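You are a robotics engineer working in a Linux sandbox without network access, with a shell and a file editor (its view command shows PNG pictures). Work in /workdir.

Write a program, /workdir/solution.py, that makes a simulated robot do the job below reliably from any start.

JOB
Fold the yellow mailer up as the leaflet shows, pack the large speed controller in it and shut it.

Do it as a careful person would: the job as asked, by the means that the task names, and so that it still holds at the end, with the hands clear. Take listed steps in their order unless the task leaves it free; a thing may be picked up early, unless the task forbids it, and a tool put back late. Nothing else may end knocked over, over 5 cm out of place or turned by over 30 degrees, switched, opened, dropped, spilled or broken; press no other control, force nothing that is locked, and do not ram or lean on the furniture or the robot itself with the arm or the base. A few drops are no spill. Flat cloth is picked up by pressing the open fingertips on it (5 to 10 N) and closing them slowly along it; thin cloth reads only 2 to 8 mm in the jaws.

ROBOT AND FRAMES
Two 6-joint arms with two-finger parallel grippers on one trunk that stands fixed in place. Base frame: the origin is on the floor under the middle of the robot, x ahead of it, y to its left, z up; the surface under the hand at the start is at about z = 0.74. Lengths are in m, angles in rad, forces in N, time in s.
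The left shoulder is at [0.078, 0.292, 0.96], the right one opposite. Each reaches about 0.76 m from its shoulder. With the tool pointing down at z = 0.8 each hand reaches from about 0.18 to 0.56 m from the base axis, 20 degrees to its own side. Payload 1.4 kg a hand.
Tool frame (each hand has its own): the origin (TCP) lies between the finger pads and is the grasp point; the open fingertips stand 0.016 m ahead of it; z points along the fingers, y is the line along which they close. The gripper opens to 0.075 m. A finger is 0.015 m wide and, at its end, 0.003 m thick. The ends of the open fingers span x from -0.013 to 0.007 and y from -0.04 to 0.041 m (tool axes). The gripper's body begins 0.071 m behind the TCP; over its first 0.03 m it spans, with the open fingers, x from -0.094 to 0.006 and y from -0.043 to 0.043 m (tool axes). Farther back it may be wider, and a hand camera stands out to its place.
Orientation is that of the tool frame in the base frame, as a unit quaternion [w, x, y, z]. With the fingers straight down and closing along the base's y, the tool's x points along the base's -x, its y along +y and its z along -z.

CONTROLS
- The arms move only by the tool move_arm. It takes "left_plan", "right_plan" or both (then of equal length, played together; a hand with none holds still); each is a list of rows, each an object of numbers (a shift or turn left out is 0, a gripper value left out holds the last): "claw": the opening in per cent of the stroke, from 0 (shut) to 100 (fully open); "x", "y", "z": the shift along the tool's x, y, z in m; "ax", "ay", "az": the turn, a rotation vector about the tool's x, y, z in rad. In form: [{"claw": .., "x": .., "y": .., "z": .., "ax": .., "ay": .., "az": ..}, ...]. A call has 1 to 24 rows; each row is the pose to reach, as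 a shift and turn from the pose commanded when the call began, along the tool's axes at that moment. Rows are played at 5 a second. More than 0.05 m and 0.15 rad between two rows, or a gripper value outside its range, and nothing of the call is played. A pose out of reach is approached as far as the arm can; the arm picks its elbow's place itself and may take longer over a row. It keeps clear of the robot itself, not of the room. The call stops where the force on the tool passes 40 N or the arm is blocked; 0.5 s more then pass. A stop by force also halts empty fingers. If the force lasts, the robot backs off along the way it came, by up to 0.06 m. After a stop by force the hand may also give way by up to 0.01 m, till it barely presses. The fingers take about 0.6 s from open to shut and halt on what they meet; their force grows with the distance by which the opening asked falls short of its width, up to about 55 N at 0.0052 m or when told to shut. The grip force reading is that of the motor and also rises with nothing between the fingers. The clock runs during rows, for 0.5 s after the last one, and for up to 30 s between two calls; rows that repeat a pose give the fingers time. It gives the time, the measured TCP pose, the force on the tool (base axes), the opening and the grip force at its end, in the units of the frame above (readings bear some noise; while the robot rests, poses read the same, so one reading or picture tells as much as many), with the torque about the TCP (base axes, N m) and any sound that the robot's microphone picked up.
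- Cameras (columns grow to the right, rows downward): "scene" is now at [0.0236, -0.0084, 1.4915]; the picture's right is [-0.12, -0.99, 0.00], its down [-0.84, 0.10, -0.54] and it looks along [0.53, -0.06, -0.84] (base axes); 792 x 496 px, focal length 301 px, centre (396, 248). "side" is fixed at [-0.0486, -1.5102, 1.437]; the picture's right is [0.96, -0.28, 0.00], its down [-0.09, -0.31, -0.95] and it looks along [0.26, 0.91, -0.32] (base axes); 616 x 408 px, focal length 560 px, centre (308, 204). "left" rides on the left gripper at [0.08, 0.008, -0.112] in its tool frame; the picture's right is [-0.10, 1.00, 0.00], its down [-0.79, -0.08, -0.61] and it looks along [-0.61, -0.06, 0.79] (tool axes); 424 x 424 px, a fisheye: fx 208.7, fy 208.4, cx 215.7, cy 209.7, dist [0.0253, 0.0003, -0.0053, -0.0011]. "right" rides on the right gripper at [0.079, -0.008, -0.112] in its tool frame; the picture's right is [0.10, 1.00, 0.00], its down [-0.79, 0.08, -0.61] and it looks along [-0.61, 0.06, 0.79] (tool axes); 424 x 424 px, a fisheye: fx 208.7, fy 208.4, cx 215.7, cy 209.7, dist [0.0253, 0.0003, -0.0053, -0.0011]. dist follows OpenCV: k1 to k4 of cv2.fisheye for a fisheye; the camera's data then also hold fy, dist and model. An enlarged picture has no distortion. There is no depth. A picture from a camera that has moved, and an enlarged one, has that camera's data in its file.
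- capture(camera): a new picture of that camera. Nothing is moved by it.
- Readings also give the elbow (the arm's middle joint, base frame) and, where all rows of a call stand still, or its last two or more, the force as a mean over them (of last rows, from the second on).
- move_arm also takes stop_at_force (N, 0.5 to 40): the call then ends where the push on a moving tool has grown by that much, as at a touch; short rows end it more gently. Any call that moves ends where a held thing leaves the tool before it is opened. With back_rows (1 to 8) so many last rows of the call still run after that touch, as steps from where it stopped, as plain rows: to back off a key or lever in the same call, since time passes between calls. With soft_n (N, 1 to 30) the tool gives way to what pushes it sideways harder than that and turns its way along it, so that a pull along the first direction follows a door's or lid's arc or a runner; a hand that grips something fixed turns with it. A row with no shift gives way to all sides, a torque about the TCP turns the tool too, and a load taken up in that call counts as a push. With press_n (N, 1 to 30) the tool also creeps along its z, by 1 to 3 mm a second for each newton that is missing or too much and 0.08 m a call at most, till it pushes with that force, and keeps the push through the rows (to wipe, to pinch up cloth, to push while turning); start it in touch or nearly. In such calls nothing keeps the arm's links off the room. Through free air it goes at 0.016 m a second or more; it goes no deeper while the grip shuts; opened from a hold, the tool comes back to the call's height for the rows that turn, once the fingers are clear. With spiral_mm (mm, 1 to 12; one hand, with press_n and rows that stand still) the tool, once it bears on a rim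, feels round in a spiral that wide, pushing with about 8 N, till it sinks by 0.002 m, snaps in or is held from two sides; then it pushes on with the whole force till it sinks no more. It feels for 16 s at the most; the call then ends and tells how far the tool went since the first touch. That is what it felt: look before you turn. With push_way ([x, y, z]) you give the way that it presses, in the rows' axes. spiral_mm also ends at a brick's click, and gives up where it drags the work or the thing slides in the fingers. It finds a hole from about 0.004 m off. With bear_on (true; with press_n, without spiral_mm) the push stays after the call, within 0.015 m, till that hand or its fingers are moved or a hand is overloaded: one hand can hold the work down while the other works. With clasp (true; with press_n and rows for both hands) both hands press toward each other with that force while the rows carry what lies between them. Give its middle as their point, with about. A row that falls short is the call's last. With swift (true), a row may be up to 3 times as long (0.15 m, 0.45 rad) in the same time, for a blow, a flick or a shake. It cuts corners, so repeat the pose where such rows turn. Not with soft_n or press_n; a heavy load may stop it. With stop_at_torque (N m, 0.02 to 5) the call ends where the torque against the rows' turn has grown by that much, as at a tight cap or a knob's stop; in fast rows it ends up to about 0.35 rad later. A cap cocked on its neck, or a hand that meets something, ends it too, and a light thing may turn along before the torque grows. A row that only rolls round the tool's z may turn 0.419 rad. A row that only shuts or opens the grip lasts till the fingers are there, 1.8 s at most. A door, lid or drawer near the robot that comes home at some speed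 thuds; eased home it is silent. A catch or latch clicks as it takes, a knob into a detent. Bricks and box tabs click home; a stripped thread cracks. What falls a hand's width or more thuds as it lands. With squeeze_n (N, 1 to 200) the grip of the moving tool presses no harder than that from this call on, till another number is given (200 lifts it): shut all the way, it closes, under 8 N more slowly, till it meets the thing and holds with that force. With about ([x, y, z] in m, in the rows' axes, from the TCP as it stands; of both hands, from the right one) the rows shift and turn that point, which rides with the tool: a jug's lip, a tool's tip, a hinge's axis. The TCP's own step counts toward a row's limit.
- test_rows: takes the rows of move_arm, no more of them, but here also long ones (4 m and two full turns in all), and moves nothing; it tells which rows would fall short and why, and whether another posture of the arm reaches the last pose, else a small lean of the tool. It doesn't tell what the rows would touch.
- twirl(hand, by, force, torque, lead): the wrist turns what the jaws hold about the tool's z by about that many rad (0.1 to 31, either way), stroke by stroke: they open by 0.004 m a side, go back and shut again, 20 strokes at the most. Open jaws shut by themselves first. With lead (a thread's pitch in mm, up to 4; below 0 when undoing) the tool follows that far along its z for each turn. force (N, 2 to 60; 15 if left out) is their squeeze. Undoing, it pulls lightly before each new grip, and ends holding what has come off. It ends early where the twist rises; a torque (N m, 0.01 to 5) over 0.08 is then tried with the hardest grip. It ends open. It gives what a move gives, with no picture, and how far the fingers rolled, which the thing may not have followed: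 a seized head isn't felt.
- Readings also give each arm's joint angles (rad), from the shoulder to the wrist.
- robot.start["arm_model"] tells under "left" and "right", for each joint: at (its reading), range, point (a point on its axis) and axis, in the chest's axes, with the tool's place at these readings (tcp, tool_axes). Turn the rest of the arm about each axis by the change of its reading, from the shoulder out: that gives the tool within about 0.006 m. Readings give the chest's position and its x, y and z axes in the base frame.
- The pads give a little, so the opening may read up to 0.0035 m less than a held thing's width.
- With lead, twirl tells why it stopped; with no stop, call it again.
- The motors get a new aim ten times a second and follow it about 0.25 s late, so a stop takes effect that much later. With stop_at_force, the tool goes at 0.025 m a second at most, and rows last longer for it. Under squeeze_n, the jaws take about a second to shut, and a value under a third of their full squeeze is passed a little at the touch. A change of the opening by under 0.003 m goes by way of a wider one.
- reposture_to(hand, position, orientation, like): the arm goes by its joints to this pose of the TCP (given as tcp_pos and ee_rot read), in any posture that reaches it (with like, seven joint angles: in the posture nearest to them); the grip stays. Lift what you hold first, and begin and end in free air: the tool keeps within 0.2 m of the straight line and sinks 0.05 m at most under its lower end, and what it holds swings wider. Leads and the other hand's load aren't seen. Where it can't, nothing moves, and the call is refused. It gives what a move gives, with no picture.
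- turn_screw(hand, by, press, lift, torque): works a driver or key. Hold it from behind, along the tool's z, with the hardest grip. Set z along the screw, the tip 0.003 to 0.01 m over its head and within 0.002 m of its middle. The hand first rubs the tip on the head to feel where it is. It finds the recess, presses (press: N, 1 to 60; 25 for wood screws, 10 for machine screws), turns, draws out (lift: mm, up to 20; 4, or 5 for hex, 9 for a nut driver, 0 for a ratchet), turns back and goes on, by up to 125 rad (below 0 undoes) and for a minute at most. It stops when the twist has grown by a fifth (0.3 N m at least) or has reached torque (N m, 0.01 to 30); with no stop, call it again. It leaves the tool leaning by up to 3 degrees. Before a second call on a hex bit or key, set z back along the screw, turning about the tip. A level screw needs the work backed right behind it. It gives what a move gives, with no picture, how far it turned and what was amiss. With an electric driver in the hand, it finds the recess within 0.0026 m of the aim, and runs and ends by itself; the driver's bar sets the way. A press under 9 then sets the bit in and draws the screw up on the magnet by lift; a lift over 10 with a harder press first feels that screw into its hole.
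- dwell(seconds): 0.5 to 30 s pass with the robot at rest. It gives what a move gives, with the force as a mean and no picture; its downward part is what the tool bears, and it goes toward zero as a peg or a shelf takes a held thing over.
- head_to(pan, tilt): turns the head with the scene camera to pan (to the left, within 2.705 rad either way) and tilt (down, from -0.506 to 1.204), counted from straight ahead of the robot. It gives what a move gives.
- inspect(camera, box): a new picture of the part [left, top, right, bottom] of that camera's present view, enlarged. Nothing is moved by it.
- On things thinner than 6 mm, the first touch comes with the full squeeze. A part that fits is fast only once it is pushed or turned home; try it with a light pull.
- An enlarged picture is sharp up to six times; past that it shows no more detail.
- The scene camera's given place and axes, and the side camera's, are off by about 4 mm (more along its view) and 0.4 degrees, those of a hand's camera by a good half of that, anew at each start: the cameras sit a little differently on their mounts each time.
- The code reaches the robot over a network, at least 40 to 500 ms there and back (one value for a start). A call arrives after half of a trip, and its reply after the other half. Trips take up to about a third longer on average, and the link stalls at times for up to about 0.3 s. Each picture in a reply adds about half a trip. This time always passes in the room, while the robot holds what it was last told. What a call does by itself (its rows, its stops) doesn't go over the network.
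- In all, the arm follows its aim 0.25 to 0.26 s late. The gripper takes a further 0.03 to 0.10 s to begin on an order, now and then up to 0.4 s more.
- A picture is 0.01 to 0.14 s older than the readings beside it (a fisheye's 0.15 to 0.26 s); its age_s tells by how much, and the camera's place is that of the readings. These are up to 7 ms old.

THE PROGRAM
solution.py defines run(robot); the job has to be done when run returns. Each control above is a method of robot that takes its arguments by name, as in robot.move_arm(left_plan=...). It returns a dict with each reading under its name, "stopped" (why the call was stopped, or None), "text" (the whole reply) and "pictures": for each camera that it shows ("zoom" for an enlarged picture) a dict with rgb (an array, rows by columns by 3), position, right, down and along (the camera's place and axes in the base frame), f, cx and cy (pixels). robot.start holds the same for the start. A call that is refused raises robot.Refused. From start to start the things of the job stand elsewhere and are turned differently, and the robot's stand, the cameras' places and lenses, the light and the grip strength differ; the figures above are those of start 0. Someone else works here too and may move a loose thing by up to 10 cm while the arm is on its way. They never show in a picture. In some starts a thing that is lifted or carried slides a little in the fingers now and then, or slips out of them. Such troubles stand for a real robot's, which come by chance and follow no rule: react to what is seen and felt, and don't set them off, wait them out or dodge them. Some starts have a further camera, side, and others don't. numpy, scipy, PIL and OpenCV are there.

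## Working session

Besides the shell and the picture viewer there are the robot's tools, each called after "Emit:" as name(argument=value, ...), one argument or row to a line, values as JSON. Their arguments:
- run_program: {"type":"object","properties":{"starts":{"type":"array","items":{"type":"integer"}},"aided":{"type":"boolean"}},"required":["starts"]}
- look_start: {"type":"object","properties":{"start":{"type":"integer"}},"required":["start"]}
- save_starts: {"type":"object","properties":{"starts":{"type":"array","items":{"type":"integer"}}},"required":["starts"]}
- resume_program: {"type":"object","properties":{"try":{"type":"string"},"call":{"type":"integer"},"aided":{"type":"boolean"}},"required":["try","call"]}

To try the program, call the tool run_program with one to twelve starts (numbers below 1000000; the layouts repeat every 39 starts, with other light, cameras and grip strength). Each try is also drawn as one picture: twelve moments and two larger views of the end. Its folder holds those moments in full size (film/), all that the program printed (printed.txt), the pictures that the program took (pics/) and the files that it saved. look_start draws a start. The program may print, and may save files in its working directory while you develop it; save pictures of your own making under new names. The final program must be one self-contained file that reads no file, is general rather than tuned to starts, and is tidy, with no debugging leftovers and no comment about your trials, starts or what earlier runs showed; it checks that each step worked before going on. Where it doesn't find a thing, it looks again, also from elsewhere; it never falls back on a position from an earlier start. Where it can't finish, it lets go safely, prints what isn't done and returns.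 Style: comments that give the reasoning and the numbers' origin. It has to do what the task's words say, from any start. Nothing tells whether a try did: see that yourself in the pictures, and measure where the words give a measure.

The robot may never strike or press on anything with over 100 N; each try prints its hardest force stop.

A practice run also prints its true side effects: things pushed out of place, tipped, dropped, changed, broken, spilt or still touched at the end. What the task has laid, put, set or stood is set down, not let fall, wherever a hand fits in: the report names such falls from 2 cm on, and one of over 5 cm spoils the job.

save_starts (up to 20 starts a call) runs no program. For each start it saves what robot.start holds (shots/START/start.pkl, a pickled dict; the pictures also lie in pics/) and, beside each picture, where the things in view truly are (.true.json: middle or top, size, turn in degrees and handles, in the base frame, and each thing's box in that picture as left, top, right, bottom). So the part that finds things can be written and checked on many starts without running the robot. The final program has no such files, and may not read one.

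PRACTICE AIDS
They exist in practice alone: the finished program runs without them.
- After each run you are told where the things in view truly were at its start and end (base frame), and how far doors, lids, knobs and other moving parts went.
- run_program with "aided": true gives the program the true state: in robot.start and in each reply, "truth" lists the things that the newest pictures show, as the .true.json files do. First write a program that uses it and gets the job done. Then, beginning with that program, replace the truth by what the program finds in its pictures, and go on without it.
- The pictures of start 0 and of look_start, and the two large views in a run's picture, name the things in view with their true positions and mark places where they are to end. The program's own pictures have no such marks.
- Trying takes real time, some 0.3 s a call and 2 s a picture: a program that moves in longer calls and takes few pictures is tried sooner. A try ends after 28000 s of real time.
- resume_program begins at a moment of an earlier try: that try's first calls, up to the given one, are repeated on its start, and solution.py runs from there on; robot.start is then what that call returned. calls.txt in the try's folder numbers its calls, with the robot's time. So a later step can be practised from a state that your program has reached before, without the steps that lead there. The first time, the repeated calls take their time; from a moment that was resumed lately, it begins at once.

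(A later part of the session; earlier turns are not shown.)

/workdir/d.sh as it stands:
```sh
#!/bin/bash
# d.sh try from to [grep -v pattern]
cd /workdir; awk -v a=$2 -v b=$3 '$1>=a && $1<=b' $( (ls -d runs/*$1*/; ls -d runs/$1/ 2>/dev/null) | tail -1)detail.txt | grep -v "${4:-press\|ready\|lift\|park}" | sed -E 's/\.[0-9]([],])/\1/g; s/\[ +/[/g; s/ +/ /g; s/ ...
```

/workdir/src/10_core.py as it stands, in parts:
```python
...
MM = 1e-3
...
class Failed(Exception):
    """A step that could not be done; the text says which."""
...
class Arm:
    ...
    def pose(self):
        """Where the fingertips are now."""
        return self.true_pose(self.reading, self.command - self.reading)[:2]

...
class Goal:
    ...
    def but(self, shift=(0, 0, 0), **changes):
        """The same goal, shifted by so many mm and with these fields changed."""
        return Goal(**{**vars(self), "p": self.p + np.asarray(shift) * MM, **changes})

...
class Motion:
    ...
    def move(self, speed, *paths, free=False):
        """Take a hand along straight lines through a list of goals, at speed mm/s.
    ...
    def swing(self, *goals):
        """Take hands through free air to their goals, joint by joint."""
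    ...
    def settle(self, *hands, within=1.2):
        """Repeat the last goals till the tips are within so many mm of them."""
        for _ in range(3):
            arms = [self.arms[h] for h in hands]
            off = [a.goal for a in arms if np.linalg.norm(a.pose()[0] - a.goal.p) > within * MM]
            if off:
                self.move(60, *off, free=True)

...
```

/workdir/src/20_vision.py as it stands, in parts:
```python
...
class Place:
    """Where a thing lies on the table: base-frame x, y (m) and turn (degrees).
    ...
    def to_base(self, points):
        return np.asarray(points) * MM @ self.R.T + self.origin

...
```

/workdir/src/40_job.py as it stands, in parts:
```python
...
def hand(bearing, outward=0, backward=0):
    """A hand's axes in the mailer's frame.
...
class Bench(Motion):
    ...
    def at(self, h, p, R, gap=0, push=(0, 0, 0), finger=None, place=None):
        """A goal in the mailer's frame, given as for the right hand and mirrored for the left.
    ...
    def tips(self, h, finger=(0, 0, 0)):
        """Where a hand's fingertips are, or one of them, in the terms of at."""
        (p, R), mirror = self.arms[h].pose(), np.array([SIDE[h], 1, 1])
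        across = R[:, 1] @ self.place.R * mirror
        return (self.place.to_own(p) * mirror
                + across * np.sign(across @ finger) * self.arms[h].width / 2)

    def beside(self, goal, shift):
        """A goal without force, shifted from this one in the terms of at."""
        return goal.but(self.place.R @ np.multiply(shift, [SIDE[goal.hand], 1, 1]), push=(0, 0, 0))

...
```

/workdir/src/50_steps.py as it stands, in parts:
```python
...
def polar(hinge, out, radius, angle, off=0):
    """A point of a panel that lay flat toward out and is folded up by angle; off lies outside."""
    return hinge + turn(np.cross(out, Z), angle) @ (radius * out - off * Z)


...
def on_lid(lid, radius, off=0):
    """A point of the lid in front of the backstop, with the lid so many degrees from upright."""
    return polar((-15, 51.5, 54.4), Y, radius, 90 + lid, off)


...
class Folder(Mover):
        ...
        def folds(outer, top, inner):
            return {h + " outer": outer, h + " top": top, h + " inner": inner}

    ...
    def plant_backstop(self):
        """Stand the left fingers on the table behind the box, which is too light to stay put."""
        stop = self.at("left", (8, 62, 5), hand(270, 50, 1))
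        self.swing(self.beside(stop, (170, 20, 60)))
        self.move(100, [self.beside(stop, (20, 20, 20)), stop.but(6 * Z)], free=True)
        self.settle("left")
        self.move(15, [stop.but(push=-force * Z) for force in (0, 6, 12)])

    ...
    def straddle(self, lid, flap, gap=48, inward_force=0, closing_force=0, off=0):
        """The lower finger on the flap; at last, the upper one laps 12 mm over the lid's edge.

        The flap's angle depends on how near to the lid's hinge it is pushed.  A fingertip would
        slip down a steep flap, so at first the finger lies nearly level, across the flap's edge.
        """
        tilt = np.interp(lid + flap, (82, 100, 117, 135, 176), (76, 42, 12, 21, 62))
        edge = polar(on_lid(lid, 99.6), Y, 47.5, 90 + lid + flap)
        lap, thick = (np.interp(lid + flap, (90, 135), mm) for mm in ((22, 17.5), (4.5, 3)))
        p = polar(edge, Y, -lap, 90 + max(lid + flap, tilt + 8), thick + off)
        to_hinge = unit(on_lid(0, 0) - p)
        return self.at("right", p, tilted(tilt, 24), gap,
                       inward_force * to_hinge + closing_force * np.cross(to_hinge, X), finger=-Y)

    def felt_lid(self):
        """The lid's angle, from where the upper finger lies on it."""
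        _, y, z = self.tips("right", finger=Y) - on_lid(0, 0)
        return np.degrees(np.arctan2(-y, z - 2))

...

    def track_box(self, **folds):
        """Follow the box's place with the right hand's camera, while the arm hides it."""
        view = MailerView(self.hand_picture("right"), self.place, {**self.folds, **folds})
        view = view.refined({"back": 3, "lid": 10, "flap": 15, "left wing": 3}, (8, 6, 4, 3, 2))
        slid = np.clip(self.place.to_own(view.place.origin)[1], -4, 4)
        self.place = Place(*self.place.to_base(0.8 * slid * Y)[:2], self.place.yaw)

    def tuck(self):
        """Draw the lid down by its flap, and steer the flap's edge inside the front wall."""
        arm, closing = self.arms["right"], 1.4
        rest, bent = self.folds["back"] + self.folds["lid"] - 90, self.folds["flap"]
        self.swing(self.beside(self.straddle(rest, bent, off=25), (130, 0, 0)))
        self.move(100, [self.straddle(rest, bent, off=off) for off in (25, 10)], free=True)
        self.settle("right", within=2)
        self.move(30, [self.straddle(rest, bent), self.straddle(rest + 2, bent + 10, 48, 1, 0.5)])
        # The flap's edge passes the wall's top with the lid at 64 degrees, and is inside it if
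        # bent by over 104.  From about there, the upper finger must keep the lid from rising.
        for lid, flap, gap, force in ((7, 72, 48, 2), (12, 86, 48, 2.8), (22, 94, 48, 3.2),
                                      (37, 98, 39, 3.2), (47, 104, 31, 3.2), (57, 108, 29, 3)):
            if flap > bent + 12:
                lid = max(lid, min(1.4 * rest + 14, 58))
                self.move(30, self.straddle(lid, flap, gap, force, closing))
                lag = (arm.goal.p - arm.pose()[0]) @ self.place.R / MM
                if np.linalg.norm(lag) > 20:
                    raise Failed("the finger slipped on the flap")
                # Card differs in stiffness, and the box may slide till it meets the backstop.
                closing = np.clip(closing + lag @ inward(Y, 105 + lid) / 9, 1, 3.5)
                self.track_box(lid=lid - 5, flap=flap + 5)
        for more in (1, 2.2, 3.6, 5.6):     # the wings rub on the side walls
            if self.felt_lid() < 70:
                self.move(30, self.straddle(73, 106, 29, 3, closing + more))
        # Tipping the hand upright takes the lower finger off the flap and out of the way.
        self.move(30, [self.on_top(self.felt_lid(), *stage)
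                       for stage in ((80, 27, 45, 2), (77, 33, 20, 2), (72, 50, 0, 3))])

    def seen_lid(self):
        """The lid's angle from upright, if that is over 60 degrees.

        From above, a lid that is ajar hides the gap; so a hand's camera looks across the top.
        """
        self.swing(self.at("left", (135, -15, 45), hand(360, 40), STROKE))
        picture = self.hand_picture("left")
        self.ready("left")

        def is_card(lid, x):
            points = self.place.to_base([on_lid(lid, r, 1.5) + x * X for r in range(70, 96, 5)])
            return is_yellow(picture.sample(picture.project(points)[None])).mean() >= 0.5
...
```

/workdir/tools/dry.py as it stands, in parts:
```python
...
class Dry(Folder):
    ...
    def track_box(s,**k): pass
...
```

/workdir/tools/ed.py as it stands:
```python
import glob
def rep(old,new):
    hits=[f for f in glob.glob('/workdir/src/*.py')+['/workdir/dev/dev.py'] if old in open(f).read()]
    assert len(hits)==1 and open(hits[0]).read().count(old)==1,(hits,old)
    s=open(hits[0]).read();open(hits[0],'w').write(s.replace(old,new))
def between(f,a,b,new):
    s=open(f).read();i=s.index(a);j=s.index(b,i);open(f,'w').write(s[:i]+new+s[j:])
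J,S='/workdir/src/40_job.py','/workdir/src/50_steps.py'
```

```bash
cd /workdir; PYTHONPATH=tools python3 - <<'E'
from ed import *
rep('''        lap, thick = (np.interp(lid + flap, (90, 135), mm) for mm in ((22, 17.5), (4.5, 3)))
        p = polar(edge, Y, -lap, 90 + max(lid + flap, tilt + 8), thick + off)
''','''        p = polar(edge, Y, -17.5, 90 + max(lid + flap, tilt + 8),
                  off + np.interp(lid + flap, (85, 120), (4.5, 3)))
''')
between(S,'    def track_box(self','        # Tipping the hand upright','''    def tuck(self):
        """Draw the lid down by its flap, and steer the flap's edge inside the front wall."""
        def steer(lid, flap, gap, force, closing=1.4):
            """Go on, and give by how many mm the flap is short of its bend."""
            goal = self.straddle(lid, flap, gap, force, closing)
            self.move(30, goal.but(goal.R @ lead))
            lag = (goal.p - self.arms["right"].pose()[0]) / MM
            if np.linalg.norm(lag) > 20:
                raise Failed("the lid does not come down")
            lead[:] += 0.6 * lag @ goal.R       # card differs in stiffness
            from_hinge = (self.tips("right", finger=-Y) - on_lid(0, 0))[1:]
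            return np.hypot(*from_hinge) - np.hypot(*from_hinge + (lag @ self.place.R)[1:])

        def slide_back(mm):
            self.place = Place(*self.place.to_base(mm * Y)[:2], self.place.yaw)
        rest, bent = self.folds["back"] + self.folds["lid"] - 90, self.folds["flap"]
        # The box will slide till it meets the backstop, whose fingertips are then at y = 59.4.
        lead, slack = np.zeros(3), self.tips("left")[1] - 59.4
        slide_back(min(slack, 0))
        self.swing(self.beside(self.straddle(rest, bent, off=25), (130, 0, 0)))
        self.move(100, [self.straddle(rest, bent, off=off) for off in (25, 10)], free=True)
        self.settle("right", within=2)
        self.move(30, [self.straddle(rest, bent), self.straddle(rest + 2, bent + 10, 48, 1, 0.5)])
        # From 45 degrees on, the upper finger keeps the lid from rising.
        for lid, flap, gap, force in ((7, 72, 48, 2), (12, 86, 48, 2.8), (22, 94, 48, 3.2),
                                      (36, 98, 39, 3.2), (46, 104, 31, 3.2), (53, 108, 29, 3.2)):
            if lid > 45:
                slide_back(max(slack, 0) / 2)
            if flap > bent + 12:
                short = steer(max(lid, min(1.4 * rest + 7, 53)), flap, gap, force)
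        # The flap's edge passes the wall's top with the lid at 64 degrees, and is inside it if
        # bent by over 104; a millimetre at the finger makes two degrees.
        for _ in range(3):
            if short > 0.8:
                short = steer(53, 108, 29, 3.2)
        for closing in (2.2, 3, 4, 5):      # the wings rub on the side walls
            if self.felt_lid() < 70:
                steer(73, 106, 29, 3.2, closing)
''')
rep('stop = self.at("left", (8, 62, 5), hand(270, 50, 1))','stop = self.at("left", (8, 61, 5), hand(270, 50, 1))')
E
sed -i '/def track_box/d' tools/dry.py
for s in 0 66 8; do echo "== $s"; grep -A3 ">> lock" runs/097_start$s/log.txt | cut -c1-200 | grep -v "^--\|ctl\|>> fold" | head -9; done
```

```text
== 0
298 >> lock the right wall
  !! 323 ['stopped in row 10 (right hand): the held thin']
  !! 324 ['stopped in row 3 (right hand): the force on the tool passed its limit at 40 N (the reading']
  TROUBLE ['step', 'latch', 'move', 'follow', 'follow', 'play', 'ramp'] Failed('stopped in row 3 (right hand): the force on the tool passed it
== 66
302 >> lock the right wall
  !! 330 ['stopped in row 10 (right hand): the held thin']
  !! 331 ['stopped in row 2 (right hand): the held thing']
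  !! 334 ['heard: click']
348 >> lock the left wall
  !! 366 ['stopped in row 9 (left hand): the held thing ']
  !! 367 ['heard: click']
  !! 368 ['stopped in row 5 (left hand): the held thing ']
== 8
337 >> lock the right wall
  !! 364 ['stopped in row 10 (right hand): the held thin']
  !! 367 ['heard: click']
374 see t949 0.391 0.061 -86.6 F=88 B=88 rO=89 rT=86 rI=93 ERR[0.8 0.7] -0.6 t0 rT:86/80 rI:93/99
379 >> lock the left wall
  !! 396 ['stopped in row 10 (left hand): the held thing']
406 see t1037 0.392 0.061 -86.8 lO=89 lT=83 lI=96 ERR[0.3 1.2] 0.2 t0 lT:83/70 lI:96/109
```

```bash
cd /workdir; ./d.sh 097_start0 312 332 'press\|ready\|park\|square\|raise'| cut -c1-150; echo; grep -B2 -A3 TROUBLE runs/097_start66/log.txt | cut -c1-130; ./d.sh 097_start66 360 375 'press\|ready\|park\|square\|raise'| cut -c1-150; echo;  ./d.sh 097_start8 390 420 'ready\|park\|square\|raise'| cut -c1-150; sed -n '/^406/,/^489/p' runs/097_start8/log.txt | cut -c1-200
```

```text
318 step729 lag[0 0 -1] R[161,-19,39]f[2,-2,2] m[-2,-9,1] rO=38
319 step730 lag[-3 -3 -4] lag[0 -2 1] R[67,-21,39]f[1,0,5]w36 g1 m[-2,-9,1] rI=51 rO=88 rT=74 rbe=90 rfe=89
320 lift096 lag[1 1 1] L[-35,-15,86]f[2,0,-3] R[67,-21,38]f[1,-1,3]w36 g2 m[-2,-9,1] lid=0.5
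321 step738 lag[-1 1 1] L[-166,-25,106]f[2,4,-1] R[67,-22,38]f[1,1,4]w36 g1 m[-2,-9,1] 
322 latch702 lag[0 -1 1] R[67,-19,16]f[4,-2,1]w36 g1 m[-2,-8,1] 1 t0 rI=79 rT=71
326 back_off123 lag[-1 0 1] L[-187,-54,191]f[1,0,-2] R[81,-24,5]f[1,0,2]w10 g7 m[-1,-9,1] 1 t0 B=81 rI=116 rO=90 rT=63
327 back_off123 lag[1 0 -3] R[79,-54,88]f[-1,1,-3]w30 g2 m[11,-46,54] 3 t21 F=81 rI=101 rO=88 rT=56 rbe=89

  !! 334 ['heard: click']
  !! 335 ['stopped in row 2 (right hand): the force on the tool passed its limit at 40 N (the reading']
  TROUBLE ['step', 'latch', 'move', 'follow', 'follow'] Failed('stopped in row 2 (right hand): the force on the tool passed it
343 see t822 0.399 0.073 -89.8 F=86 B=86 rO=89 rT=86 rI=93 ERR[0.  1.5] 0.2 t0 rT:86/81 rfe:85/89
348 >> lock the left wall
  !! 366 ['stopped in row 9 (left hand): the held thing ']
361 step729 lag[-2 -2 -1] L[-163,-20,39]f[-1,1,2] m[-2,-2,1] lO=36
362 step730 lag[4 -3 -3] lag[-2 -4 1] L[-65,-21,39]f[-2,0,4]w35 g1 R[34,-20,6]f[0,-1,16] m[-2,-2,1] lI=23 lO=90 lT=97 lbe=90 lfe=90
363 lift096 lag[-1 1 4] L[-65,-22,39]f[-1,1,5]w35 g1 R[35,-15,89]f[0,1,-2] m[-2,-2,1] 
364 step738 lag[0 0 3] L[-65,-22,39]f[-2,1,3]w35 g1 R[165,-25,108]f[-3,4,0] m[-2,-2,1] lT=98
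365 latch702 lag[1 -1 2] L[-66,-19,17]f[-3,-3,2]w36 g1 m[-2,-2,1] lI=49
370 latch703 lag[1 1 -1] L[-79,-18,7]f[-1,0,11]w10 g4 R[167,-27,108]f[-2,2,0] m[-4,2,1] 1 t0 lI=98 lT=82
371 latch708 lag[0 1 2] L[-79,-18,12]f[2,2,-2]w16 m[-4,1,1] 1 t0 lI=97
372 latch709 lag[0 -1 0] L[-79,-19,10]f[-1,0,2]w31 m[-4,1,1] 1 t0 
373 latch710 lag[1 2 5] L[-78,-16,89]f[0,-1,-2]w31 m[-4,1,1] 1 t0 
374 latch711 lag[1 2 2] L[-208,-36,111]f[1,4,-1]w31 m[-4,1,1] 1 t0 

391 step729 lag[-1 -3 -2] L[-161,-21,38]f[-1,-1,2] m[-5,-5,1] 1 t0 lO=39 lbe=87
392 step730 lag[3 -3 -3] lag[1 -2 1] L[-66,-21,40]f[-1,1,5]w35 g2 m[-5,-5,1] 1 t0 lI=21 lO=90 lT=98 lbe=90 lfe=90
393 lift096 lag[-3 2 3] L[-66,-21,39]f[-2,1,5]w35 g1 R[33,-14,88]f[0,0,-3] m[-5,-5,1] 1 t0 lT=99
394 step738 lag[-1 2 2] L[-66,-21,39]f[-2,1,6]w35 g1 R[165,-24,107]f[-3,4,-1] m[-5,-5,1] 1 t0 
395 latch702 lag[2 -1 2] L[-64,-19,17]f[-2,-3,3]w36 g1 m[-3,-5,1] 1 t0 lI=48
398 latch703 lag[2 -5 -1] L[-78,-23,7]f[0,0,13]w10 g10 m[-4,-5,1] lI=110 lT=69 lbe=91
399 latch708 lag[-1 -2 -1] L[-78,-20,9]f[3,2,-2]w16 m[-4,-5,1] lI=109 lT=70 lbe=90
400 latch709 lag[0 0 1] L[-86,-18,10]f[2,3,-1]w75 m[-4,-5,1] 
401 latch710 lag[-1 0 1] L[-86,-18,86]f[0,0,-3]w75 m[-4,-5,1] 
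402 latch711 lag[-1 0 1] L[-209,-39,110]f[1,4,-1]w75 m[-4,-5,1] 
407 press087 lag[1 0 -2] L[-77,-12,86]f[-2,-3,0] m[-4,-6,1] 
408 press088 lag[0 -1 0] L[-77,-13,65]f[1,0,2] m[-4,-6,1] 
409 press089 lag[1 -1 -1] m[-4,-6,1] 
410 press090 lag[1 -1 2] L[-77,-12,60]f[0,1,15] m[-4,-6,1] lI=108 lT=70
411 lift096 lag[0 0 2] L[-77,-12,89]f[1,0,-2] m[-4,-6,1] 
414 step771 lag[0 -1 -1] L[-120,-49,84]f[-1,2,0] m[-4,-6,1] 
415 press087 lag[-1 -2 -1] L[-41,-9,59]f[-3,-2,1] m[-4,-6,1] 
416 press088 lag[-1 -1 0] L[-40,-9,13]f[-1,0,2] m[-4,-6,1] 
417 press090 lag[-2 -2 0] L[-41,-10,5]f[-1,-1,24] m[-4,-6,1] lT=70
418 step773 lag[1 -1 -2] R[133,93,86]f[-1,-6,1]w38 m[-4,-5,1] 
419 step774 lag[0 -1 3] R[101,92,92]f[0,5,-1]w38 m[-4,-5,1] 
420 step776 lag[-4 13 10] lag[-2 -1 0] L[-42,-9,6]f[-3,0,22] R[48,59,101]f[3,-5,2]w38 g1 m[-4,-5,1] B=83 lid=-2.6 rw=140
406 see t1037 0.392 0.061 -86.8 lO=89 lT=83 lI=96 ERR[0.3 1.2] 0.2 t0 lT:83/70 lI:96/109
413 ctl 0.584 -0.230 6 ([0.582, -0.225, 0.758], 10.0, 0)
413 >> fold the right wing
426 see t1094 0.392 0.061 -86.9 rw=96 ERR[0.4 0.5] 0.1 t0 lT:83/70 lI:96/108
426 >> fold the left wing
439 see t1133 0.392 0.061 -86.6 lw=97 ERR[0.1 0.4] -0.6 t0 lT:83/70 lI:95/107
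440 ctl 0.585 -0.230 6 ([0.582, -0.225, 0.758], 10.0, 0)
440 >> pack the speed controller
  !! 457 ["right hand out of reach, approached as far as the arm can: row 1 (row 1: the arm can't take that pose from this posture; short by 0.0 m and 0.052 rad)"]
  TROUBLE ['step', 'set_controller_down', 'grip'] Failed('a hand fell short')
464 see t1190 0.392 0.061 -86.5  ERR[0.2 0.4] -0.5 t0 lT:83/55 lI:95/63 lO:90/52
465 ctl 0.404 0.061 6 ([0.392, 0.064, 0.761], 4.0, 0)
465 >> fold the tuck flap
  !! 474 ['stopped in row 11 (right hand): the held thin']
489 see t1246 0.396 0.060 -83.1 flap=45 ERR[0.4 0.6] -0.1 t0 lT:83/55 lI:95/63 lO:91/52
```

```bash
cd /workdir; for d in runs/097* runs/092*; do echo -n "$(grep -c '>> lock' $d/log.txt):$(grep -c 'click' $d/log.txt) "; done; echo; ./d.sh 097_start66 326 342 xx | cut -c1-140;  grep -o " [BF]=[0-9]*\|^[0-9]* [a-z_]*" runs/097_start0/detail.txt | awk '/^[0-9]/{n=$0;next} {printf "%s%s; ", n, $0}' | tail -c 520; grep -B1 ">> lock" runs/097_start0/log.txt | cut -c1-200; grep " see " runs/097_start0/log.txt | tail -4 | cut -c1-170
```

```text
1:0 2:2 2:2 2:2 2:2 2:2 2:2 2:2 2:2 2:2 2:2 2:1 2:2 2:2 2:2 2:2 2:2 0:0 
326 step730 lag[-2 -4 -3] lag[0 1 1] R[68,-22,39]f[2,-1,4]w36 g2 m[-2,0,1] rI=35 rO=87 rT=90 rbe=89 rfe=89
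327 lift096 lag[1 -1 1] L[-35,-17,86]f[0,0,-2] R[68,-22,38]f[3,-1,4]w35 m[-2,0,1] flap=-1.4 rT=92
328 step738 lag[1 1 3] L[-165,-25,108]f[1,3,0] R[67,-22,37]f[3,-1,4]w35 g1 m[-2,0,1] rI=34 rT=93
329 latch702 lag[1 -1 1] R[67,-20,16]f[5,-3,4]w35 g1 m[-3,0,1] rI=52 rO=89 rT=98
334 latch703 lag[-11 -1 8] L[-167,-31,105]f[1,4,0] R[69,-20,15]f[-1,-2,14]w9 g11 m[-9,2,1] B=86 F=87 rI=100 rO=90 rT=80
337 back_off123 lag[-1 -1 -1] L[-187,-59,189]f[1,0,-2] R[76,-23,6]f[0,-1,2]w15 m[-8,2,1] rI=99 rT=81
338 back_off123 lag[1 0 -3] R[75,-52,88]f[1,0,-3]w35 m[-11,1,1] -1 t0 
339 ready083 lag[-1 0 0] lag[1 -2 -3] L[-231,-30,120]f[0,-1,1] R[230,-31,116]f[-1,3,0] m[-11,1,1] -1 t0 
rease F=145; 206 crease F=93; 207 fold F=86; 225 step B=139; 226 crease B=137; 227 crease B=138; 230 crease B=86; 239 slide B=74; 251 square_wall B=92; 253 square_wall B=78; 256 straighten_ear B=83; 257 straighten_ear B=78; 261 poke_ear B=72; 266 poke_ear F=80; 277 square_wall B=93; 279 square_wall B=79; 282 straighten_ear B=82; 283 straighten_ear B=74; 287 poke_ear B=73; 292 poke_ear F=79; 305 square_wall B=88; 307 square_wall B=79; 310 square_wall F=93; 312 square_wall F=86; 326 back_off B=81; 327 back_off F=81; 298 ctl 0.582 -0.086 9 ([0.574, -0.084, 0.758], 11.0, 0)
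298 >> lock the right wall
244 see t611 0.385 0.065 -86.2 B=76 ERR[0.7 1. ] -0.2 t0 
271 see t695 0.385 0.065 -86.2 F=80 B=72 rI=7 rfe=87 rbe=85 ERR[0.7 0.1] -0.2 t0 
297 see t781 0.385 0.064 -86.4 lfe=86 lbe=87 ERR[ 0.6 -0.1] -0.4 t0 
335 see t898 0.405 -0.425 -90.0 F=86 B=86 rO=90 rT=83 rI=96 ERR[35.9 94.7] -2.0 t26 rI:96/118 rT:83/61 rbe:85/90 F:86/80 B:86/80 lO:0/-19
```

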